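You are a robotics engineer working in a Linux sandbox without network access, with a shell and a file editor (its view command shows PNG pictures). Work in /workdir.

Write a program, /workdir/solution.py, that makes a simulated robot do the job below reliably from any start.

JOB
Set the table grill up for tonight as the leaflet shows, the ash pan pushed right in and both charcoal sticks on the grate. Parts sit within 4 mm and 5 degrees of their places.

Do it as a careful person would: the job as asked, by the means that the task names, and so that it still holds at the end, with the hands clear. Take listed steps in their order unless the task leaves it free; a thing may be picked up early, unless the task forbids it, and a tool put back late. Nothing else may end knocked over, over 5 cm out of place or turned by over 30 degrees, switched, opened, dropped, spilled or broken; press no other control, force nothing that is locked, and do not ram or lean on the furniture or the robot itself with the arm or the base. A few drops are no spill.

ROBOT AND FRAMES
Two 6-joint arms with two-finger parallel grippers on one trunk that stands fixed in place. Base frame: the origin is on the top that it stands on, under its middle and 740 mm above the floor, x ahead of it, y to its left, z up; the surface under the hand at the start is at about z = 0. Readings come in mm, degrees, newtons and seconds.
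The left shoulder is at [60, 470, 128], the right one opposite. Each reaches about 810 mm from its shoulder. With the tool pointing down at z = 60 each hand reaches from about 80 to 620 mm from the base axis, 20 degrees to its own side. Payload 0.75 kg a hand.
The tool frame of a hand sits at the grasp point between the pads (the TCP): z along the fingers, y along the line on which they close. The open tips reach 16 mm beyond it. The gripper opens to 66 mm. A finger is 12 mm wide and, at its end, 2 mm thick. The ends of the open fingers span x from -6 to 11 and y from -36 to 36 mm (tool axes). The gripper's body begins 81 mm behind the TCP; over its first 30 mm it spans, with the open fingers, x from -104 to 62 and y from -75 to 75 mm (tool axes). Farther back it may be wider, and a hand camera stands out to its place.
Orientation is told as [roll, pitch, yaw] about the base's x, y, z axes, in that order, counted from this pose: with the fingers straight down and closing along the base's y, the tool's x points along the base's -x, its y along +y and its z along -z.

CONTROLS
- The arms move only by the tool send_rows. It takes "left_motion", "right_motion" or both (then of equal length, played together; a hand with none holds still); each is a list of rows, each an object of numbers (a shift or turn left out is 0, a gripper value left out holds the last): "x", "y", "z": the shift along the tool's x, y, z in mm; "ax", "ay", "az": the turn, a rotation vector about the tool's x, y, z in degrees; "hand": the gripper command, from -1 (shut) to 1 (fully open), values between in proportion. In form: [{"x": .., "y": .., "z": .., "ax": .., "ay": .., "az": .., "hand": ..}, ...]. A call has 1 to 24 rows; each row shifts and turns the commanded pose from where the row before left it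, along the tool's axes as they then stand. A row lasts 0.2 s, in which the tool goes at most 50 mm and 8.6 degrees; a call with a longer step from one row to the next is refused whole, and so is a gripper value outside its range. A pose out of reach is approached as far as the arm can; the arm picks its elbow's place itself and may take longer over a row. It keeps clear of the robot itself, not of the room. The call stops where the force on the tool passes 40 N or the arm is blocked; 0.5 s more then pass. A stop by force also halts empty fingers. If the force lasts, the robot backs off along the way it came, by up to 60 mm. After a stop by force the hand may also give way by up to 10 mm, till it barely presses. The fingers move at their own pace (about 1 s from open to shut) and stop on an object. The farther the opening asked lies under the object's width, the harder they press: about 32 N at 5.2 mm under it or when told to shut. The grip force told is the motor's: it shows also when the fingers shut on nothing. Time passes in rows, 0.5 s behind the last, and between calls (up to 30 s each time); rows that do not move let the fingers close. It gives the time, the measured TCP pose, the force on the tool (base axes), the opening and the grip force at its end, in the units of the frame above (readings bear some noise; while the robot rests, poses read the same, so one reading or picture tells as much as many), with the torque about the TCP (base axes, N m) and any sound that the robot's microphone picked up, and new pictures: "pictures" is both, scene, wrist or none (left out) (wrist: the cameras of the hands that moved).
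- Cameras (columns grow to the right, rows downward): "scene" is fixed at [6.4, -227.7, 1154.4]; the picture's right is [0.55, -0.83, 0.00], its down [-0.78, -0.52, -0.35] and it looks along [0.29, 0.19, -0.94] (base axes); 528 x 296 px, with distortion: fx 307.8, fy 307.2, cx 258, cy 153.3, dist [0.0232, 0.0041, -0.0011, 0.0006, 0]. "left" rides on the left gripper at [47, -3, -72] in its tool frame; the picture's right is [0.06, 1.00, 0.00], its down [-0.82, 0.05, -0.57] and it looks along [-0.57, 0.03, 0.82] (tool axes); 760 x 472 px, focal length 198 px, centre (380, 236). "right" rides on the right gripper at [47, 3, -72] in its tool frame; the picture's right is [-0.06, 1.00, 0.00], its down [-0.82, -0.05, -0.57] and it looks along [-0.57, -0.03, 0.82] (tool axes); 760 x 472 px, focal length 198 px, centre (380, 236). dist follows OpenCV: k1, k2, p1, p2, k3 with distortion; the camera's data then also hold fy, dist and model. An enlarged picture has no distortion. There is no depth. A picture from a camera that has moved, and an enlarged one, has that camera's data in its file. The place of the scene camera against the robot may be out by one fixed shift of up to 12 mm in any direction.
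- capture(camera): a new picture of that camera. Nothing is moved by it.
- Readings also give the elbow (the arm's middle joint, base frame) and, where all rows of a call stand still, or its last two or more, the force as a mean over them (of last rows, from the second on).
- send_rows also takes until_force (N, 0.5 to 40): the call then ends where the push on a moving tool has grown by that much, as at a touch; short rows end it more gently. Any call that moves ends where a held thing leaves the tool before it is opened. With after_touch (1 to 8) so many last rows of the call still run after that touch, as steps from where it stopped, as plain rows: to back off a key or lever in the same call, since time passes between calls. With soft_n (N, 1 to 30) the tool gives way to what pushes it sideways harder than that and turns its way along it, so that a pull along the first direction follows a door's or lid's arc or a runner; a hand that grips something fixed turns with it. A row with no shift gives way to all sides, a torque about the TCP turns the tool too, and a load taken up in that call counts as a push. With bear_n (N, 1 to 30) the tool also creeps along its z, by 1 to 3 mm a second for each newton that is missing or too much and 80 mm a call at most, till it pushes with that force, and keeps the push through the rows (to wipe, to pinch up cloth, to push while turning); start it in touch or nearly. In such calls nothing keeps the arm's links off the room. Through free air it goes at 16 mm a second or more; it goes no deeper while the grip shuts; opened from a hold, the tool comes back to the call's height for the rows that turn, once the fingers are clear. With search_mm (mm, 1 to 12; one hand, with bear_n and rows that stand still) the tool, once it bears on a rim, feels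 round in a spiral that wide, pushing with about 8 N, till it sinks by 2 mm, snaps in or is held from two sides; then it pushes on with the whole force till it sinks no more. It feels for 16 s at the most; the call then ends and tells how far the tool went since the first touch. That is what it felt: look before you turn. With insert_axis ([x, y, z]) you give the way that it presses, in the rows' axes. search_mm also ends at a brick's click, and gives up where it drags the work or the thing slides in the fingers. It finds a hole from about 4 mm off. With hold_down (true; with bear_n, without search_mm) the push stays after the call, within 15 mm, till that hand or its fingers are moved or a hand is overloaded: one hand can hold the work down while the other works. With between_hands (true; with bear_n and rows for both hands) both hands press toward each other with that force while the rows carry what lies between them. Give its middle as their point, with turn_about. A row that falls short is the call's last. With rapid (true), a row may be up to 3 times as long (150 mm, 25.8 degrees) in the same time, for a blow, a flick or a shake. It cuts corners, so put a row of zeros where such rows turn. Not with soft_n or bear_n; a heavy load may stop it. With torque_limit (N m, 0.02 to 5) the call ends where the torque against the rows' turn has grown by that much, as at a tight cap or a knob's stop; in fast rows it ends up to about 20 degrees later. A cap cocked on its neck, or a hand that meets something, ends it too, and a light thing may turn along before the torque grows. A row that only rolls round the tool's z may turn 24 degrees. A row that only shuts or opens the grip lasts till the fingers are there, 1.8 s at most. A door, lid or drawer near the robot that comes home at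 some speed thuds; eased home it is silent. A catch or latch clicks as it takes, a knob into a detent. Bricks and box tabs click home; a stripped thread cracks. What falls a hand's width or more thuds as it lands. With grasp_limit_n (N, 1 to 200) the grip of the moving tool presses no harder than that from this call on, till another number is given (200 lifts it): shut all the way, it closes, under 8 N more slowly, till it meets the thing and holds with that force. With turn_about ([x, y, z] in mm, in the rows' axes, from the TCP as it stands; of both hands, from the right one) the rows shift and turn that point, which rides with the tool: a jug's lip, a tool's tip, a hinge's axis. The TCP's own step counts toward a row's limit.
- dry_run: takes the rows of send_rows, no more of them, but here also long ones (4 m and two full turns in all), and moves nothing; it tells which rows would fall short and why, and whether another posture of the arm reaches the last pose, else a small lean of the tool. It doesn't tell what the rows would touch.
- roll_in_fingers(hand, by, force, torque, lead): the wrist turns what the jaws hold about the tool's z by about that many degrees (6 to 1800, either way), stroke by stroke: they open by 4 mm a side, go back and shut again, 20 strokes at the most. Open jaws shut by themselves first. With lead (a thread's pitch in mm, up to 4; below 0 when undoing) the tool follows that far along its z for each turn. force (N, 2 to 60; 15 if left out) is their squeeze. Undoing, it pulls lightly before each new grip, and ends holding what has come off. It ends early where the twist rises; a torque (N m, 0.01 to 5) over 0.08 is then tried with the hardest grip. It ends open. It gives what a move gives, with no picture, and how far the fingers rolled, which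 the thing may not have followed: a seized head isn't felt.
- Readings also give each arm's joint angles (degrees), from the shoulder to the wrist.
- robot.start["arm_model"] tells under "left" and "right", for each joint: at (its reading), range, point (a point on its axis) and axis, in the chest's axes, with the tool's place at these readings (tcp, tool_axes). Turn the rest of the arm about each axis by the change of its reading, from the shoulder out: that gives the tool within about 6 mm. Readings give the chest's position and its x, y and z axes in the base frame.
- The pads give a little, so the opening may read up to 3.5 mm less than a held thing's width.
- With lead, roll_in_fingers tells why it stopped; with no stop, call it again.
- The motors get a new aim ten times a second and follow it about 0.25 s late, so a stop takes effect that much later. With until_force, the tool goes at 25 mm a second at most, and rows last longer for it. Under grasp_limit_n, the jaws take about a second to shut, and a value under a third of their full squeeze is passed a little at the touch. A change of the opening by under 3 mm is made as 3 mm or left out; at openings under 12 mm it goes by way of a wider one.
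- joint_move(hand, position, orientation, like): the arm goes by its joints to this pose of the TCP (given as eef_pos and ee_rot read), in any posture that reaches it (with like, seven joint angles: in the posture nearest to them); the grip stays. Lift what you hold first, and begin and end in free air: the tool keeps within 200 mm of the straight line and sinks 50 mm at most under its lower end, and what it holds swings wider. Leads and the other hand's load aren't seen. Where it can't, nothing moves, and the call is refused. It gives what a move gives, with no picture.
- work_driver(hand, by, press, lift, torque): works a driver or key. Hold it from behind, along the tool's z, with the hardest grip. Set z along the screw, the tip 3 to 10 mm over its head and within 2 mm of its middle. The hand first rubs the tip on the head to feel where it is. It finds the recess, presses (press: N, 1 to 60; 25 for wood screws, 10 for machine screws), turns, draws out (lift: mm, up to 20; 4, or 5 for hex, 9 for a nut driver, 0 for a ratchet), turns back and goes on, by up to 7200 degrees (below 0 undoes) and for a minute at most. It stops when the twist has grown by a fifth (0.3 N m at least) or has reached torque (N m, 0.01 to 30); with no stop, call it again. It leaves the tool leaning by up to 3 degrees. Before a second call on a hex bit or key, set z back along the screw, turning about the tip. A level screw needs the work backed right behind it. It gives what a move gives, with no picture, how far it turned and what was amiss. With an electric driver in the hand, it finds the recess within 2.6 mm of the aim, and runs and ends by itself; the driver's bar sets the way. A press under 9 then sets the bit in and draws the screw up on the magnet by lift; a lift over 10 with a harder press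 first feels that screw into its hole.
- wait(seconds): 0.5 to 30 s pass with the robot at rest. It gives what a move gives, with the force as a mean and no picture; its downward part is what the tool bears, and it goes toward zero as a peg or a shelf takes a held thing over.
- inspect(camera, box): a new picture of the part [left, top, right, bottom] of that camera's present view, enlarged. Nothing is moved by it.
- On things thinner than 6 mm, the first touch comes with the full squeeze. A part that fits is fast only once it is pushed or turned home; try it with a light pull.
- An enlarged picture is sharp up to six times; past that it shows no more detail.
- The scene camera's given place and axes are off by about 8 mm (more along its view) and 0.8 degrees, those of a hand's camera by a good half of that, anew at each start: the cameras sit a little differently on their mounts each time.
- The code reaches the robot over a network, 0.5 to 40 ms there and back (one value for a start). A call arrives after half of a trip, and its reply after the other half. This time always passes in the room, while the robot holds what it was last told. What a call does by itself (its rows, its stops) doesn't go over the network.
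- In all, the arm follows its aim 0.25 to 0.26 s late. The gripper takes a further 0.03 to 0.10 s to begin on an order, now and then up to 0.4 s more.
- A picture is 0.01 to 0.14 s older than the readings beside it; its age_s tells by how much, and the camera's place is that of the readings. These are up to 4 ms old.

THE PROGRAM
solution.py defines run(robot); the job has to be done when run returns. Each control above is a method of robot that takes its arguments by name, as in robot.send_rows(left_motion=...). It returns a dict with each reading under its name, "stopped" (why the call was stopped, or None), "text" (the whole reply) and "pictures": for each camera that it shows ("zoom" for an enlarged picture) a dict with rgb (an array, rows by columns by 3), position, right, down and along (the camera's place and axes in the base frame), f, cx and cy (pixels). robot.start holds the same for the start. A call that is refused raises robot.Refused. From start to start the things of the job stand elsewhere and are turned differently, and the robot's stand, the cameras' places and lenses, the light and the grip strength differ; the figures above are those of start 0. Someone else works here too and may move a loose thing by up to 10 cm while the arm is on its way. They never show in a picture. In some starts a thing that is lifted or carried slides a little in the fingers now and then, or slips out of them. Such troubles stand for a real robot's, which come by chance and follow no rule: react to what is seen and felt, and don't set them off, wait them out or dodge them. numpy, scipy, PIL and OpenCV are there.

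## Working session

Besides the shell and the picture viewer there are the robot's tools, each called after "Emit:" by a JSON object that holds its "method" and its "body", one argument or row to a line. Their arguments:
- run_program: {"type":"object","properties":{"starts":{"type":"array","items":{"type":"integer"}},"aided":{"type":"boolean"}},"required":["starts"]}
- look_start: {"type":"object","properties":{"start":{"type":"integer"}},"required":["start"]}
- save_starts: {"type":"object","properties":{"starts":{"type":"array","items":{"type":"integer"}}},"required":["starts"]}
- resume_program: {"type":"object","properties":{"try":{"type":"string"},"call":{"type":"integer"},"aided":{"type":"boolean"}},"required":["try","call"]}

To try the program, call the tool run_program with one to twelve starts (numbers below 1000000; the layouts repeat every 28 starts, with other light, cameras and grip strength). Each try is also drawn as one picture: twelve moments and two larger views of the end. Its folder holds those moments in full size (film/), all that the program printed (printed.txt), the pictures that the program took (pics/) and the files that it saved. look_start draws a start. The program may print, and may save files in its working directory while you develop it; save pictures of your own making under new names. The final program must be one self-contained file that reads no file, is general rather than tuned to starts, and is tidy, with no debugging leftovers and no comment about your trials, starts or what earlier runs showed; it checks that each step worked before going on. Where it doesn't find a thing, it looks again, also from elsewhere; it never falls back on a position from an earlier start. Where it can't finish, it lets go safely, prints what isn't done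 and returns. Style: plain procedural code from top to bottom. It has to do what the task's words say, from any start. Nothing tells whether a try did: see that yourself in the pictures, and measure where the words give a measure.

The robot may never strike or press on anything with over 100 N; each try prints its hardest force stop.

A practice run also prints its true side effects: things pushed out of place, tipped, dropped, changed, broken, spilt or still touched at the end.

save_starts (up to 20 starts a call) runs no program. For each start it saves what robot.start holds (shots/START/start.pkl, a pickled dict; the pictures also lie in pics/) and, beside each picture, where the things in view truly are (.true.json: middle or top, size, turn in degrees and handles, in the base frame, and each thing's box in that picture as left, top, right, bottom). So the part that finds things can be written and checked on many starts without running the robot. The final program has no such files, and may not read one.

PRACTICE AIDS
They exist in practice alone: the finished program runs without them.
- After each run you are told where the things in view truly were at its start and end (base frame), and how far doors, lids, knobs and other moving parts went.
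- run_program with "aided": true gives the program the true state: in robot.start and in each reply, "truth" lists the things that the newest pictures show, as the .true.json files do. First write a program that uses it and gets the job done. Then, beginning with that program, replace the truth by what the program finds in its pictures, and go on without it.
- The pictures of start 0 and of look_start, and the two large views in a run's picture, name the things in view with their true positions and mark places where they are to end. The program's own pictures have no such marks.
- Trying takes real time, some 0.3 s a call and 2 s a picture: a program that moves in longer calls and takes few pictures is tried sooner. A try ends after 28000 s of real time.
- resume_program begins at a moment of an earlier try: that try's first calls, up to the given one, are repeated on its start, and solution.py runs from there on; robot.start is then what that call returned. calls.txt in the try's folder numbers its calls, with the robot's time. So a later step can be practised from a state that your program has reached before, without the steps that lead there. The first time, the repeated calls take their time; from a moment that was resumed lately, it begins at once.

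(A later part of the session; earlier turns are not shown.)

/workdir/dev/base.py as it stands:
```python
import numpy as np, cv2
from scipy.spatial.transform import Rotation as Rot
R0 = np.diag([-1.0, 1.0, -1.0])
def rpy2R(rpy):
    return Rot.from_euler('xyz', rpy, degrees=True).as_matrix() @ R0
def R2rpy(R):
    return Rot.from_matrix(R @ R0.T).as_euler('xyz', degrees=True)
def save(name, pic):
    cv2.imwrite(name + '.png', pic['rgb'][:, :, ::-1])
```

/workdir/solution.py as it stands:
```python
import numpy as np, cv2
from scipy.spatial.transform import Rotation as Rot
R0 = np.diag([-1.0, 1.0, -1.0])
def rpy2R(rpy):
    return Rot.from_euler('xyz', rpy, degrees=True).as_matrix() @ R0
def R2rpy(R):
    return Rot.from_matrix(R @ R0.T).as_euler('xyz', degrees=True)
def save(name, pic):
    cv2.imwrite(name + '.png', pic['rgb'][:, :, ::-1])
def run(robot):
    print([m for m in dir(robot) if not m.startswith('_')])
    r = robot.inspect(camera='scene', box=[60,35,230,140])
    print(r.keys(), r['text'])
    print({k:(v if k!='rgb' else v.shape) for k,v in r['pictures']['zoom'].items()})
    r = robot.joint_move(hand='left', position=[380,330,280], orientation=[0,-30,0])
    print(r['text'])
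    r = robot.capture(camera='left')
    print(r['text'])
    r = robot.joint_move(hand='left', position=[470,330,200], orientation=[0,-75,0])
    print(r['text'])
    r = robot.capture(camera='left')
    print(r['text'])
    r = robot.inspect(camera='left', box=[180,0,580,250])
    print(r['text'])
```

View /workdir/runs/004_start1/film.png

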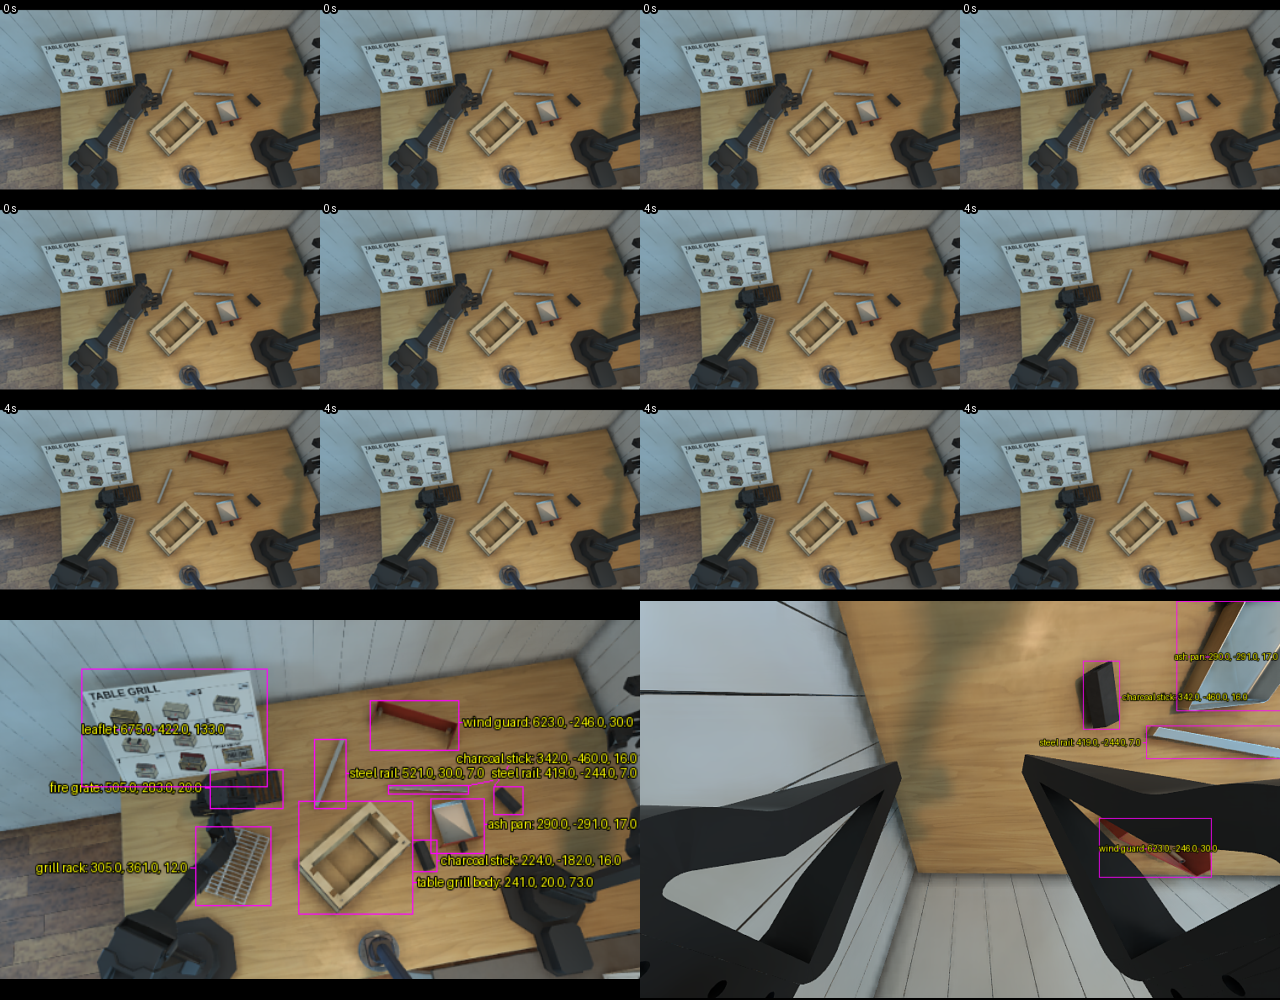

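View /workdir/runs/004_start1/pics/001_zoom.png

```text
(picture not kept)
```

View /workdir/runs/004_start1/pics/003_left.png

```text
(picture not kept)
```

View /workdir/runs/004_start1/pics/006_zoom.png

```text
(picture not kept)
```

```bash
cd /workdir; cat dev/base.py > solution.py; cat >> solution.py <<'E'
def proj(pic, P):
    d = np.asarray(P, float) - pic['position']
    z = d @ pic['along']
    return np.stack([pic['cx'] + pic['f'] * (d @ pic['right']) / z, pic['cy'] + pic['f'] * (d @ pic['down']) / z], -1)
def run(robot):
    r = robot.joint_move(hand='left', position=[380,400,280], orientation=[0,-30,0])
    r = robot.joint_move(hand='left', position=[530,420,260], orientation=[0,-60,0])
    r = robot.capture(camera='left')
    pic = r['pictures']['left']
    for i,v in enumerate([0.72,0.45,0.17]):
        for j,u in enumerate([1,0,-1]):
            P = np.array([675-96+193*v*0.75, 422+u*135, 265*v])
            c = proj(pic,P)
            s = 198*75/np.linalg.norm(P-pic['position'])*1.5
            print(c,s)
            robot.inspect(camera='left', box=[float(max(0,c[0]-s)),float(max(0,c[1]-s*.62)),float(c[0]+s),float(c[1]+s*.62)])
E
```

```text
(no output)
```

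Emit:
{"method": "run_program", "body": {
  "starts": [1],
  "aided": true
}}

```text
start 1: the program crashed; ended at 4 s after 11 calls; force stops 0; side effects: none; picture: runs/005_start1/film.png
truly, at the start (base frame, mm): table grill body middle [241.0, 20.0, 73.0], turned 122.0 degrees; ash pan middle [290.0, -291.0, 17.0], turned -87.0 degrees; fire grate middle [505.0, 283.0, 20.0], turned -89.0 degrees; charcoal stick middle [224.0, -182.0, 16.0], turned -82.0 degrees; steel rail middle [521.0, 30.0, 7.0], turned 149.0 degrees; charcoal stick middle [342.0, -460.0, 16.0], turned 118.0 degrees; steel rail middle [419.0, -244.0, 7.0], turned -102.0 degrees; wind guard middle [623.0, -246.0, 30.0], turned -119.0 degrees; grill rack middle [305.0, 361.0, 12.0], turned 151.0 degrees
truly, at the end (base frame, mm): table grill body middle [241.0, 20.0, 73.0], turned 122.0 degrees; ash pan middle [290.0, -291.0, 17.0], turned -87.0 degrees; fire grate middle [505.0, 283.0, 20.0], turned -89.0 degrees; charcoal stick middle [224.0, -182.0, 16.0], turned -82.0 degrees; steel rail middle [521.0, 30.0, 7.0], turned 149.0 degrees; charcoal stick middle [342.0, -460.0, 16.0], turned 118.0 degrees; steel rail middle [419.0, -244.0, 7.0], turned -102.0 degrees; wind guard middle [623.0, -246.0, 30.0], turned -119.0 degrees; grill rack middle [305.0, 361.0, 12.0], turned 151.0 degrees; leaflet middle [675.0, 422.0, 133.0], turned -91.0 degrees
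[491.64997225 176.72617133] 77.80754782824596
[381.00303277 170.48510926] 89.43539170056987
[265.6729906  163.97989587] 79.47448278254612
[521.2697076   94.73949719] 79.52864330544408
[386.00801046  84.97883006] 92.07756842715558
[243.67446469  74.70784877] 81.311241500097
[570.19950166 -40.69692838] 74.72830579980317
[394.3787527  -58.02900471] 84.84524331316263
Traceback (most recent call last):
  File "solution.py", line 25, in run
    robot.inspect(camera='left', box=[float(max(0,c[0]-s)),float(max(0,c[1]-s*.62)),float(c[0]+s),float(c[1]+s*.62)])
    ~~~~~~~~~~~~~^^^^^^^^^^^^^^^^^^^^^^^^^^^^^^^^^^^^^^^^^^^^^^^^^^^^^^^^^^^^^^^^^^^^^^^^^^^^^^^^^^^^^^^^^^^^^^^^^^^^
Refused: -5.42495385564424 is not a number from 0 to 472
```

```bash
cd /workdir; cat > dev/mont.py <<'E'
import sys,cv2,numpy as np
out=sys.argv[1]; cols=int(sys.argv[2]); rot='r' in sys.argv[3]; sc=float(sys.argv[3].replace('r',''))
ims=[]
for f in sys.argv[4:]:
    i=cv2.imread(f)
    if rot: i=i[::-1,::-1].copy()
    i=cv2.resize(i,None,fx=sc,fy=sc,interpolation=cv2.INTER_AREA if sc<1 else cv2.INTER_CUBIC)
    cv2.putText(i,'/'.join(f.split('/')[-3:]).replace('pics/','')[-28:],(3,12),0,0.42,(0,255,255),1)
    ims.append(i)
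h=max(i.shape[0] for i in ims); w=max(i.shape[1] for i in ims)
rows=(len(ims)+cols-1)//cols
M=np.zeros((rows*h,cols*w,3),np.uint8)
for k,i in enumerate(ims): M[k//cols*h:k//cols*h+i.shape[0],k%cols*w:k%cols*w+i.shape[1]]=i
cv2.imwrite(out,M)
E
python3 dev/mont.py /tmp/m.png 2 r1 runs/005_start1/pics/00[4-9]_zoom.png
```

```text
(no output)
```

View /tmp/m.png

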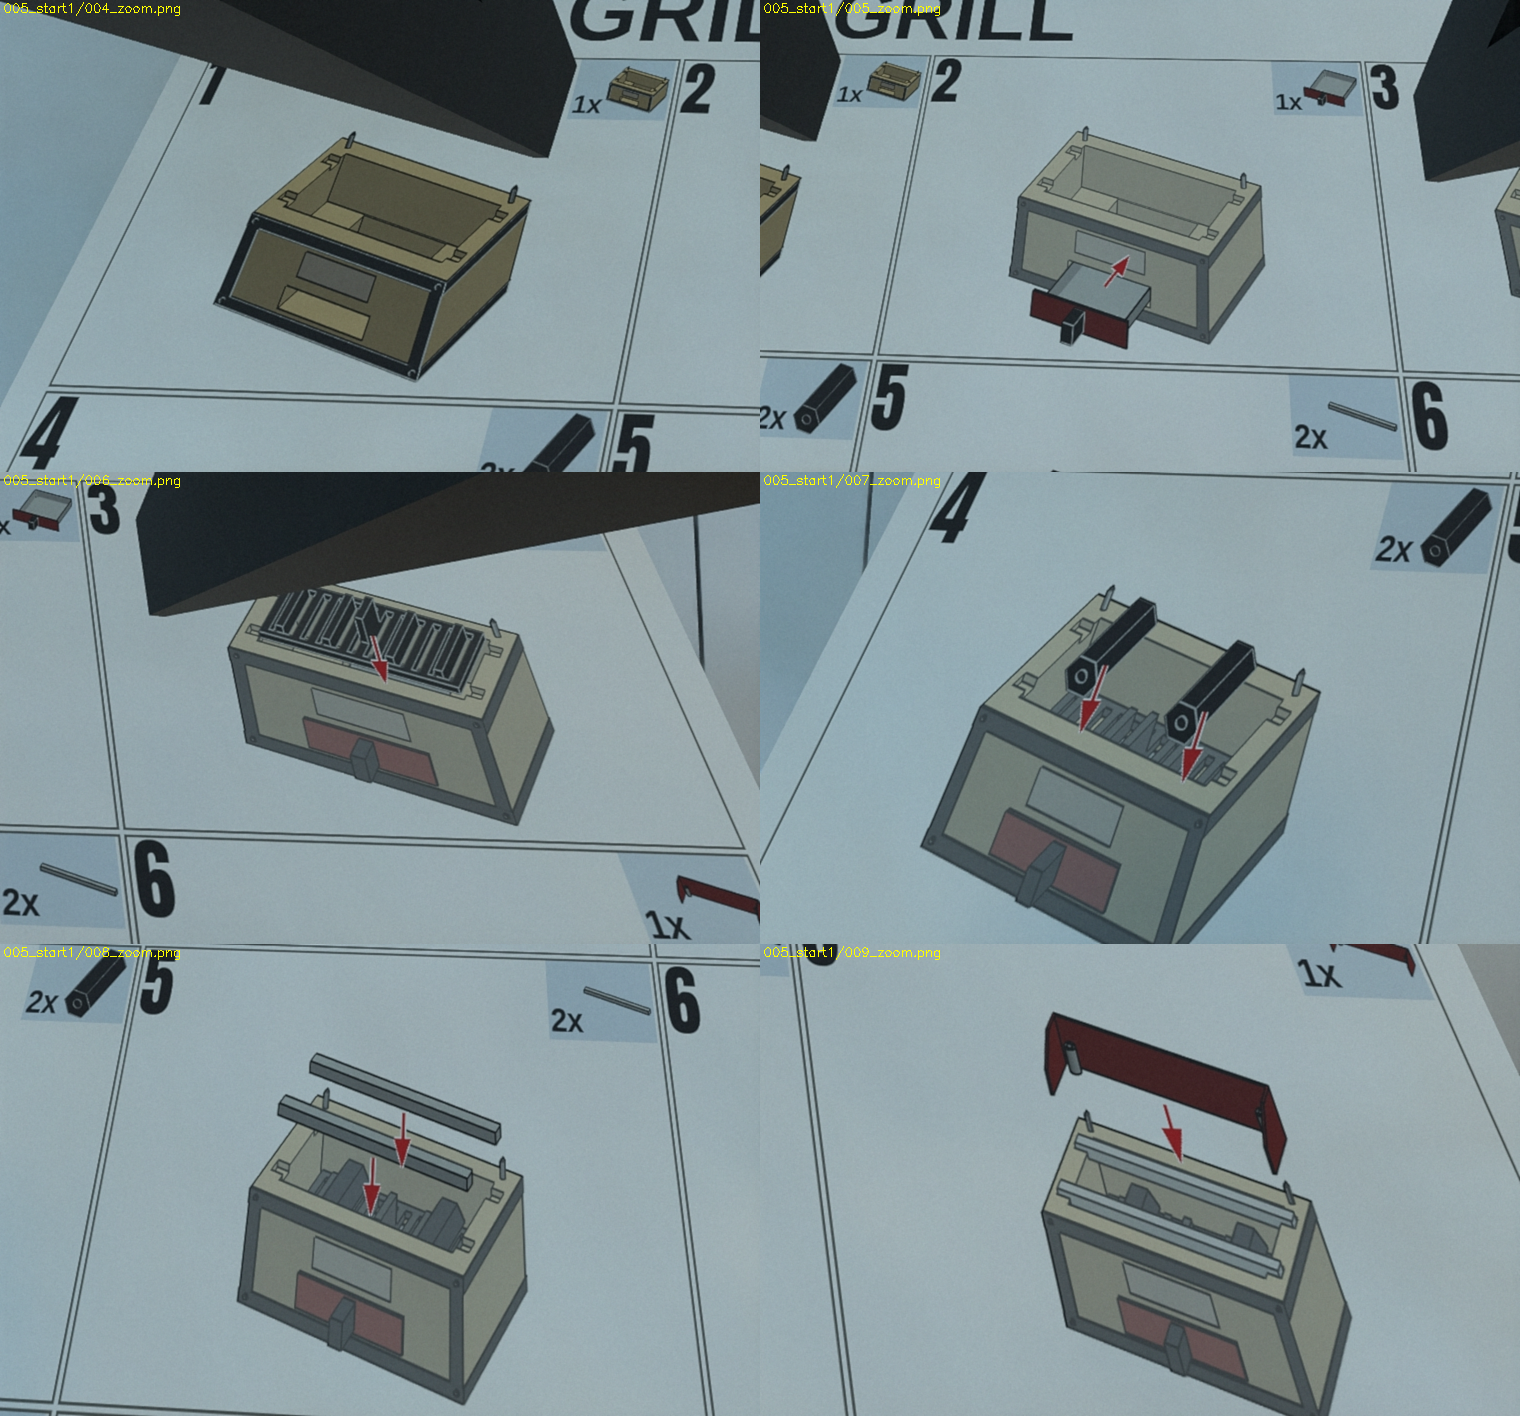

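```bash
cd /workdir; python3 dev/mont.py /tmp/m.png 4 0.85 $(for s in $(seq 2 25); do echo shots/$s/pics/000_scene.png; done)
```

```text
(no output)
```

View /tmp/m.png

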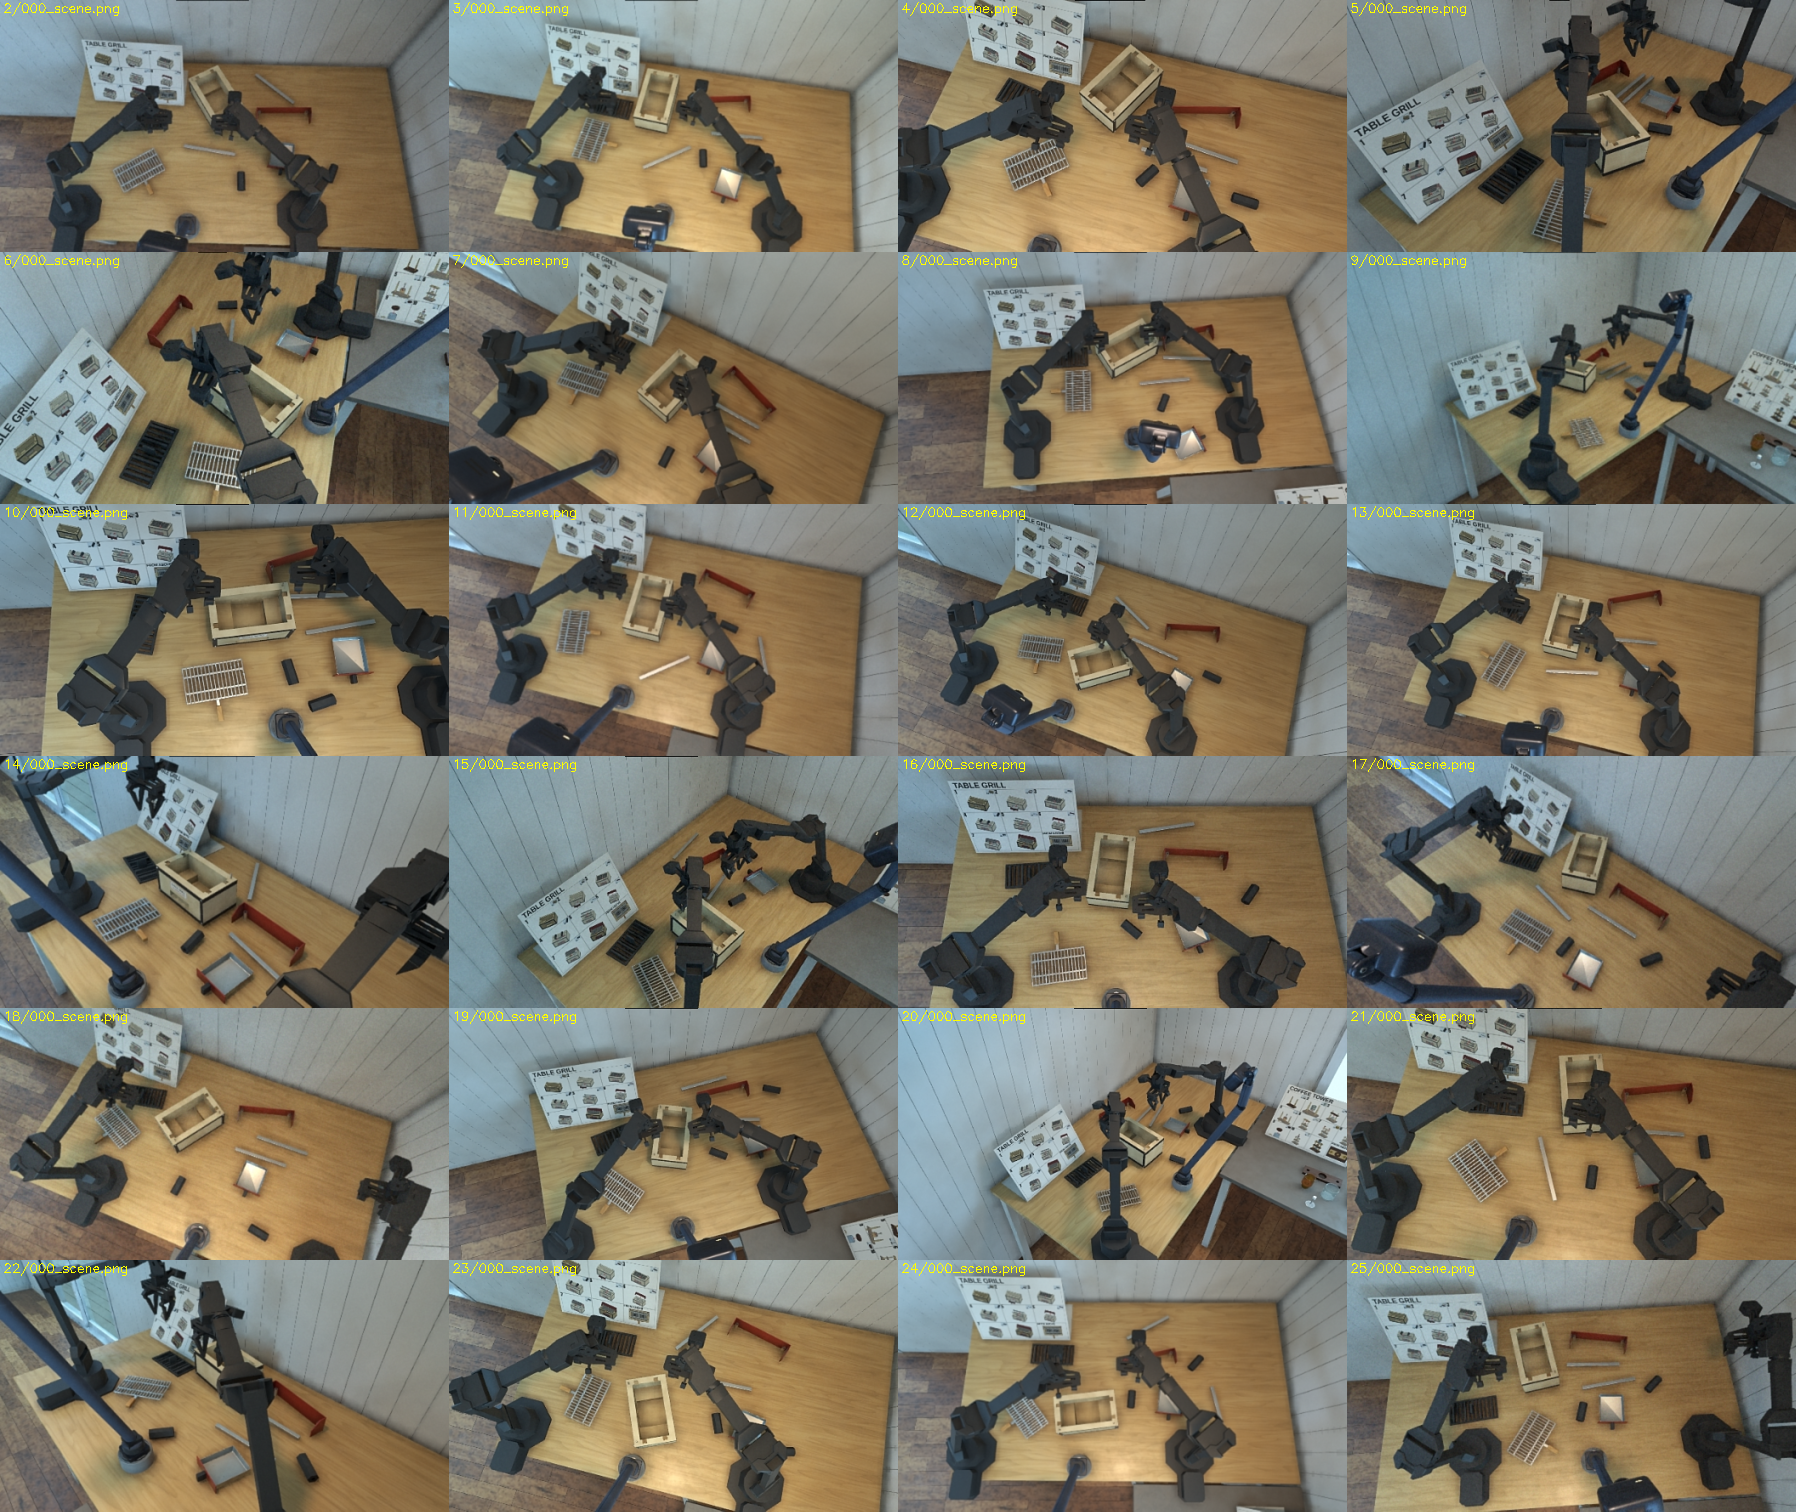

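```bash
cd /workdir; cat > dev/base.py <<'E'
import numpy as np, cv2, pickle
from scipy.spatial.transform import Rotation as Rot
np.set_printoptions(precision=2,suppress=True,linewidth=160)
R0 = np.diag([-1.0, 1.0, -1.0])
def rpy2R(rpy):
    return Rot.from_euler('xyz', rpy, degrees=True).as_matrix() @ R0
def R2rpy(R):
    return Rot.from_matrix(R @ R0.T).as_euler('xyz', degrees=True)
def save(name, pic):
    cv2.imwrite(name + '.png', pic['rgb'][:, :, ::-1])
def rz(a):
    c, s = np.cos(np.radians(a)), np.sin(np.radians(a)); return np.array([[c,-s,0],[s,c,0],[0,0,1.]])
def ry(a):
    c, s = np.cos(np.radians(a)), np.sin(np.radians(a)); return np.array([[c,0,s],[0,1.,0],[-s,0,c]])
def rx(a):
    c, s = np.cos(np.radians(a)), np.sin(np.radians(a)); return np.array([[1.,0,0],[0,c,-s],[0,s,c]])
SG = {'left': -1, 'right': 1}
LO = np.array([-175,-104,2,-175,-105,-175.]); HI = np.array([175,70,178,175,126,175.])
def fk(h, q):
    s = SG[h]; R = rz(s*q[0]) @ ry(q[1]); p = np.array([60,-470.*s,128]) + R @ [59.55,0,300]
    R = R @ ry(q[2]); p = p + R @ [0,0,300.]
    R = R @ rz(s*q[3]) @ ry(q[4]) @ rz(s*q[5])
    return p + R @ [0,0,199.8], R
def ik(h, p, R):
    s = SG[h]; w = p - R[:,2]*199.8 - [60,-470.*s,128]
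    a = np.degrees(np.arctan2(w[1], w[0])); r = np.hypot(w[0], w[1]); d = np.linalg.norm(w)
    L1 = np.hypot(59.55,300); off = np.degrees(np.arctan2(59.55,300))
    c = (d*d - L1*L1 - 9e4)/(2*L1*300)
    if abs(c) > 0.999: return []
    e = np.degrees(np.arccos(c))
    q2 = np.degrees(np.arctan2(r, w[2]) - np.arctan2(300*np.sin(np.radians(e)), L1+300*c)) - off
    q3 = e + off
    M = (rz(a) @ ry(q2+q3)).T @ R
    out = []
    for k in (1,-1):
        q5 = k*np.degrees(np.arccos(np.clip(M[2,2],-1,1)))
        q4 = np.degrees(np.arctan2(k*M[1,2], k*M[0,2])); q6 = np.degrees(np.arctan2(k*M[2,1], -k*M[2,0]))
        q = np.array([s*a,q2,q3,s*q4,q5,s*q6])
        if np.all(q>=LO) and np.all(q<=HI): out.append(q)
    return out
def proj(pic, P):
    d = np.asarray(P, float) - pic['position']
    z = d @ pic['along']
    return np.stack([pic['cx'] + pic['f'] * (d @ pic['right']) / z, pic['cy'] + pic['f'] * (d @ pic['down']) / z], -1)
def zoom(robot, cam, pic, P, rad):
    c = proj(pic, P); H, W = pic['rgb'].shape[:2]
    s = pic['f']*rad/((np.array(P)-pic['position'])@pic['along'])
    sx = min(s*W/H, W/2); sy = sx*H/W
    x = np.clip(c[0], sx, W-sx); y = np.clip(c[1], sy, H-sy)
    return robot.inspect(camera=cam, box=[float(x-sx),float(y-sy),float(x+sx),float(y+sy)])['pictures']['zoom']
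E
cat dev/base.py > solution.py; cat >> solution.py <<'E'
def view(robot, h, P, az, el, dist):
    # camera at azimuth az / elevation el from P
    v = rz(az) @ [np.cos(np.radians(el)),0,np.sin(np.radians(el))]
    C = np.array(P) + v*dist
    best=None
    for roll in (0,20,-20,45,-45,90,-90,180):
        R = rz(az+180) @ ry(-(90-el-12)) @ R0
        R = Rot.from_rotvec(v*np.radians(roll)).as_matrix() @ R
        p = C - R @ [47,0,-72]
        s = ik(h,p,R)
        if s and p[2]>50: best=(p,R,s[0]); break
    if best is None: print('no',h,P,az,el); return None
    p,R,q=best
    try:
        cur=robot.wait(seconds=0.5)
        robot.joint_move(hand=h, position=[cur[h+'_eef_pos'][0],cur[h+'_eef_pos'][1],max(260,cur[h+'_eef_pos'][2])], orientation=cur[h+'_ee_rot'])
    except robot.Refused as e: print('ref0',e)
    try:
        like=[float(x) for x in (q[0],q[1],0,*q[2:])]
        if p[2]<240: robot.joint_move(hand=h, position=[float(p[0]),float(p[1]),260], orientation=R2rpy(R).tolist(), like=like)
        robot.joint_move(hand=h, position=p.tolist(), orientation=R2rpy(R).tolist(), like=like)
    except robot.Refused as e:
        print('ref',e); return None
    return robot.capture(camera=h)['pictures'][h]
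def run(robot):
    T = {}
    for t in robot.start['truth']: T.setdefault(t['name'], t)
    D=[]
    def shots(h,name,rad,views):
        t=T[name]
        for az,el,d in views:
            pic=view(robot,h,t['centre'],az,el,d)
            if pic is not None:
                z=zoom(robot,h,pic,t['centre'],rad); D.append((name,t,pic,z)); print(len(D)-1,name,az,el,d)
    print(T.keys())
    shots('left','table grill body',125,[(180,88,330),(180,50,330),(130,45,330),(90,50,330),(180,22,300)])
    shots('left','fire grate',90,[(180,88,250),(180,45,250),(240,40,200)])
    shots('left','grill rack',115,[(180,88,250),(0,45,250),(90,45,220),(270,35,220)])
    pic=view(robot,'left',[520,480,50],180,55,260)
    for u in (1,0,-1): zoom(robot,'left',pic,[579-96+25,480+u*135,48],50)
    robot.joint_move(hand='left', position=[300,470,320], orientation=[0,0,0])
    shots('right','table grill body',125,[(270,50,330),(230,40,330),(320,55,330)])
    shots('right','ash pan',85,[(180,88,220),(0,45,220),(90,45,220),(180,35,200),(270,30,200),(130,30,200)])
    shots('right','wind guard',100,[(180,88,250),(180,45,250),(230,35,250),(270,45,250)])
    shots('right','charcoal stick',50,[(180,88,200),(0,40,200)])
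    pickle.dump(D,open('views.pkl','wb'))
E
```

```text
(no output)
```

Emit:
{"method": "run_program", "body": {
  "starts": [10],
  "aided": true
}}

```text
start 10: the program ran to its end; ended at 127 s after 147 calls; force stops 0; side effects: none; picture: runs/006_start10/film.png
truly, at the start (base frame, mm): table grill body middle [344.0, 89.0, 73.0], turned -86.0 degrees; ash pan middle [190.0, -228.0, 17.0], turned -89.0 degrees; fire grate middle [352.0, 437.0, 20.0], turned 168.0 degrees; charcoal stick middle [163.0, -32.0, 16.0], turned -78.0 degrees; steel rail middle [304.0, -214.0, 7.0], turned -83.0 degrees; charcoal stick middle [62.0, -121.0, 16.0], turned 15.0 degrees; steel rail middle [416.0, -175.0, 7.0], turned -92.0 degrees; wind guard middle [532.0, -113.0, 30.0], turned -75.0 degrees; grill rack middle [114.0, 206.0, 12.0], turned -83.0 degrees; leaflet middle [579.0, 480.0, 133.0], turned -90.0 degrees
truly, at the end (base frame, mm): table grill body middle [344.0, 89.0, 73.0], turned -86.0 degrees; ash pan middle [190.0, -228.0, 17.0], turned -89.0 degrees; fire grate middle [352.0, 437.0, 20.0], turned 168.0 degrees; charcoal stick middle [163.0, -32.0, 16.0], turned -78.0 degrees; steel rail middle [304.0, -214.0, 7.0], turned -83.0 degrees; charcoal stick middle [62.0, -121.0, 16.0], turned 15.0 degrees; steel rail middle [416.0, -175.0, 7.0], turned -92.0 degrees; wind guard middle [532.0, -113.0, 30.0], turned -75.0 degrees; grill rack middle [114.0, 206.0, 12.0], turned -83.0 degrees; leaflet middle [579.0, 480.0, 133.0], turned -90.0 degrees
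dict_keys(['table grill body', 'ash pan', 'fire grate', 'charcoal stick', 'steel rail', 'wind guard', 'grill rack', 'leaflet'])
0 table grill body 180 88 330
1 table grill body 180 50 330
2 table grill body 130 45 330
3 table grill body 90 50 330
4 table grill body 180 22 300
5 fire grate 180 88 250
6 fire grate 180 45 250
7 fire grate 240 40 200
8 grill rack 180 88 250
9 grill rack 0 45 250
10 grill rack 90 45 220
ref it found no way there; nothing moved
11 table grill body 270 50 330
12 table grill body 230 40 330
no right [344.0, 89.0, 73.0] 320 55
13 ash pan 180 88 220
14 ash pan 0 45 220
ref it found no way there; nothing moved
15 ash pan 180 35 200
16 ash pan 270 30 200
17 ash pan 130 30 200
ref it found no way there; nothing moved
18 wind guard 180 45 250
19 wind guard 230 35 250
20 wind guard 270 45 250
21 charcoal stick 180 88 200
ref it found no way there; nothing moved
```

```bash
cd /workdir; ls runs/006_start10 runs/006_start10/pics | tr '\n' ' '; Z=$(ls runs/006_start10/pics/*zoom.png); python3 dev/mont.py /tmp/m.png 2 r1 $(echo "$Z" | sed -n '1,5p;15p'); python3 dev/mont.py /tmp/m2.png 2 r1 $(echo "$Z" | sed -n '6,13p')
```

```text
runs/006_start10: calls.txt film film.png pics printed.txt solution.py views.pkl  runs/006_start10/pics: 000_left.json 000_left.png 000_right.json 000_right.png 000_scene.json 000_scene.png 004_left.json 004_left.png 005_zoom.json 005_zoom.png 010_left.json 010_left.png 011_zoom.json 011_zoom.png 016_left.json 016_left.png 017_zoom.json 017_zoom.png 021_left.json 021_left.png 022_zoom.json 022_zoom.png 028_left.json 028_left.png 029_zoom.json 029_zoom.png 035_left.json 035_left.png 036_zoom.json 036_zoom.png 042_left.json 042_left.png 043_zoom.json 043_zoom.png 049_left.json 049_left.png 050_zoom.json 050_zoom.png 056_left.json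 056_left.png 057_zoom.json 057_zoom.png 063_left.json 063_left.png 064_zoom.json 064_zoom.png 070_left.json 070_left.png 071_zoom.json 071_zoom.png 080_left.json 080_left.png 081_zoom.json 081_zoom.png 082_zoom.json 082_zoom.png 083_zoom.json 083_zoom.png 089_right.json 089_right.png 090_zoom.json 090_zoom.png 095_right.json 095_right.png 096_zoom.json 096_zoom.png 101_right.json 101_right.png 102_zoom.json 102_zoom.png 109_right.json 109_right.png 110_zoom.json 110_zoom.png 119_right.json 119_right.png 120_zoom.json 120_zoom.png 126_right.json 126_right.png 127_zoom.json 127_zoom.png 133_right.json 133_right.png 134_zoom.json 134_zoom.png 143_right.json 143_right.png 144_zoom.json 144_zoom.png 150_right.json 150_right.png 151_zoom.json 151_zoom.png 156_right.json 156_right.png 157_zoom.json 157_zoom.png 163_right.json 163_right.png 164_zoom.json 164_zoom.png 
```

View /tmp/m.png

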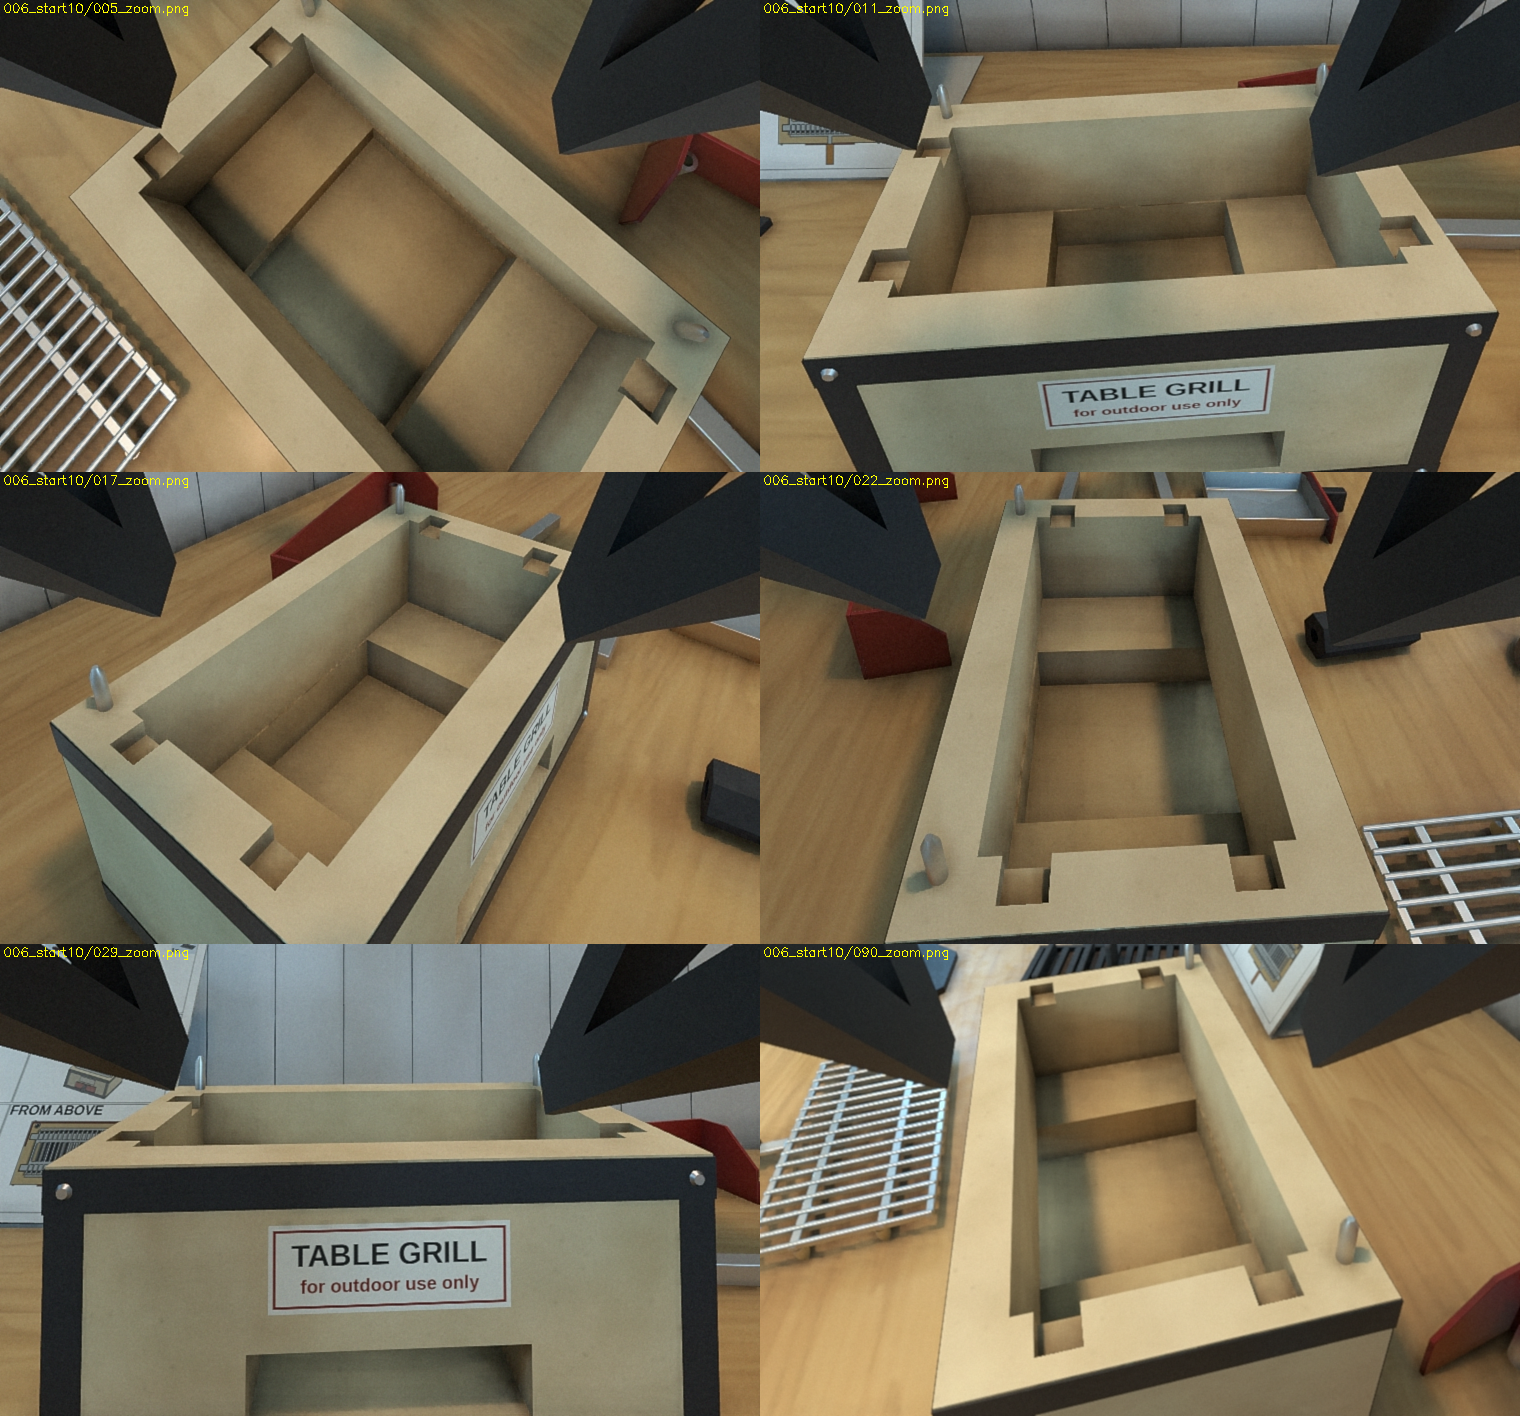

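View /tmp/m2.png

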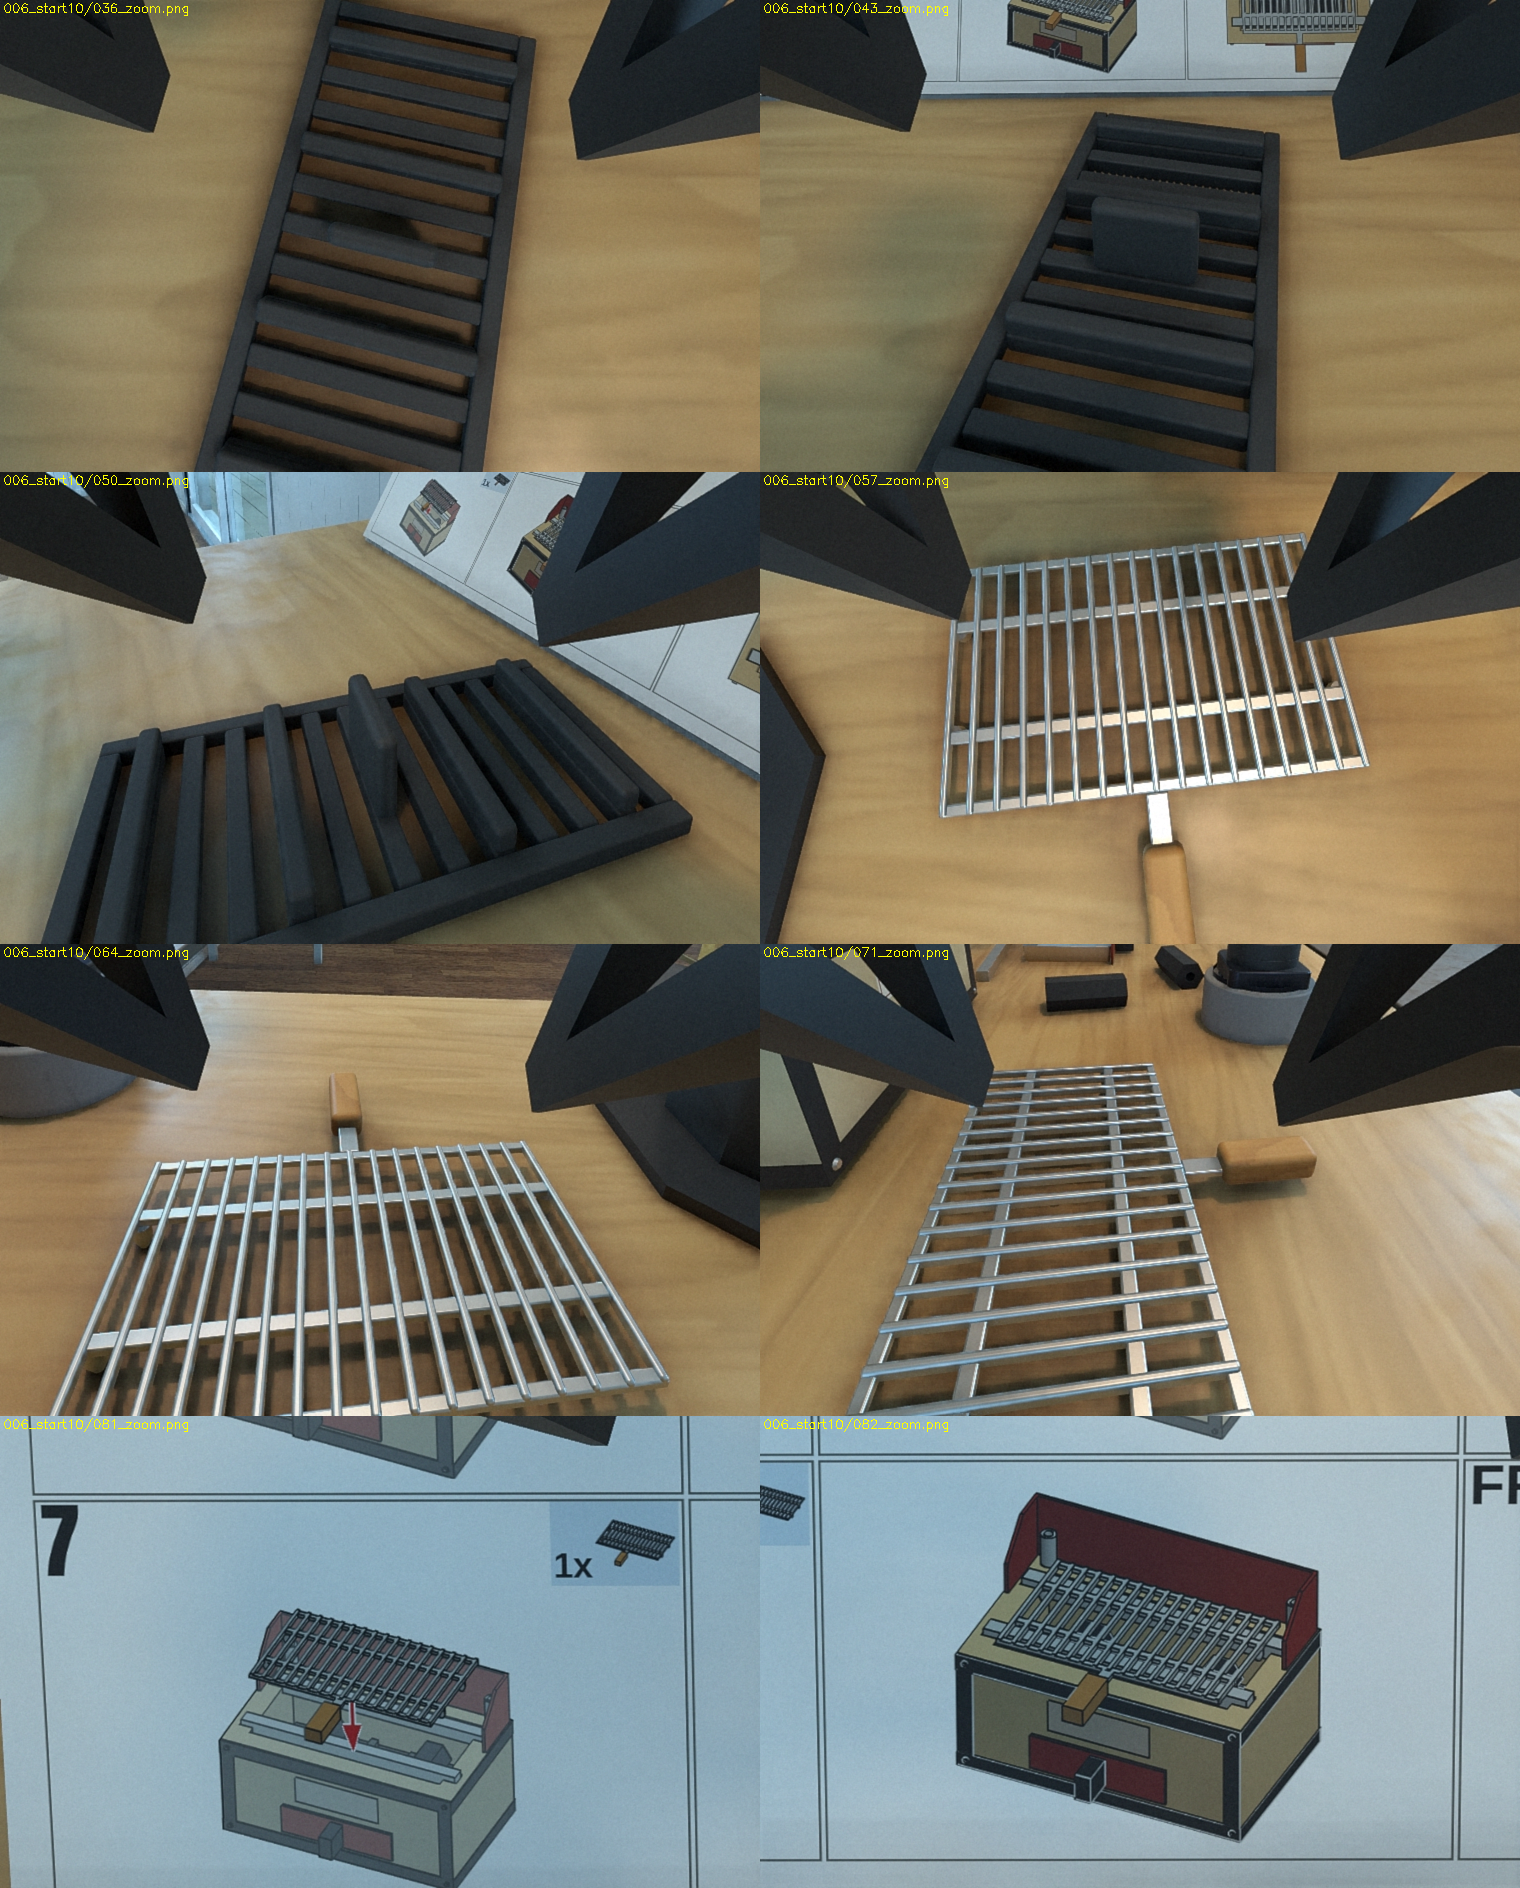

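```bash
cd /workdir; P=runs/006_start10/pics; python3 dev/mont.py /tmp/m.png 2 r1 $P/083_zoom.png $P/102_zoom.png $P/110_zoom.png $P/120_zoom.png $P/127_zoom.png $P/134_zoom.png;  python3 dev/mont.py /tmp/m2.png 2 r1 $P/144_zoom.png $P/151_zoom.png $P/157_zoom.png $P/164_zoom.png
```

```text
(no output)
```

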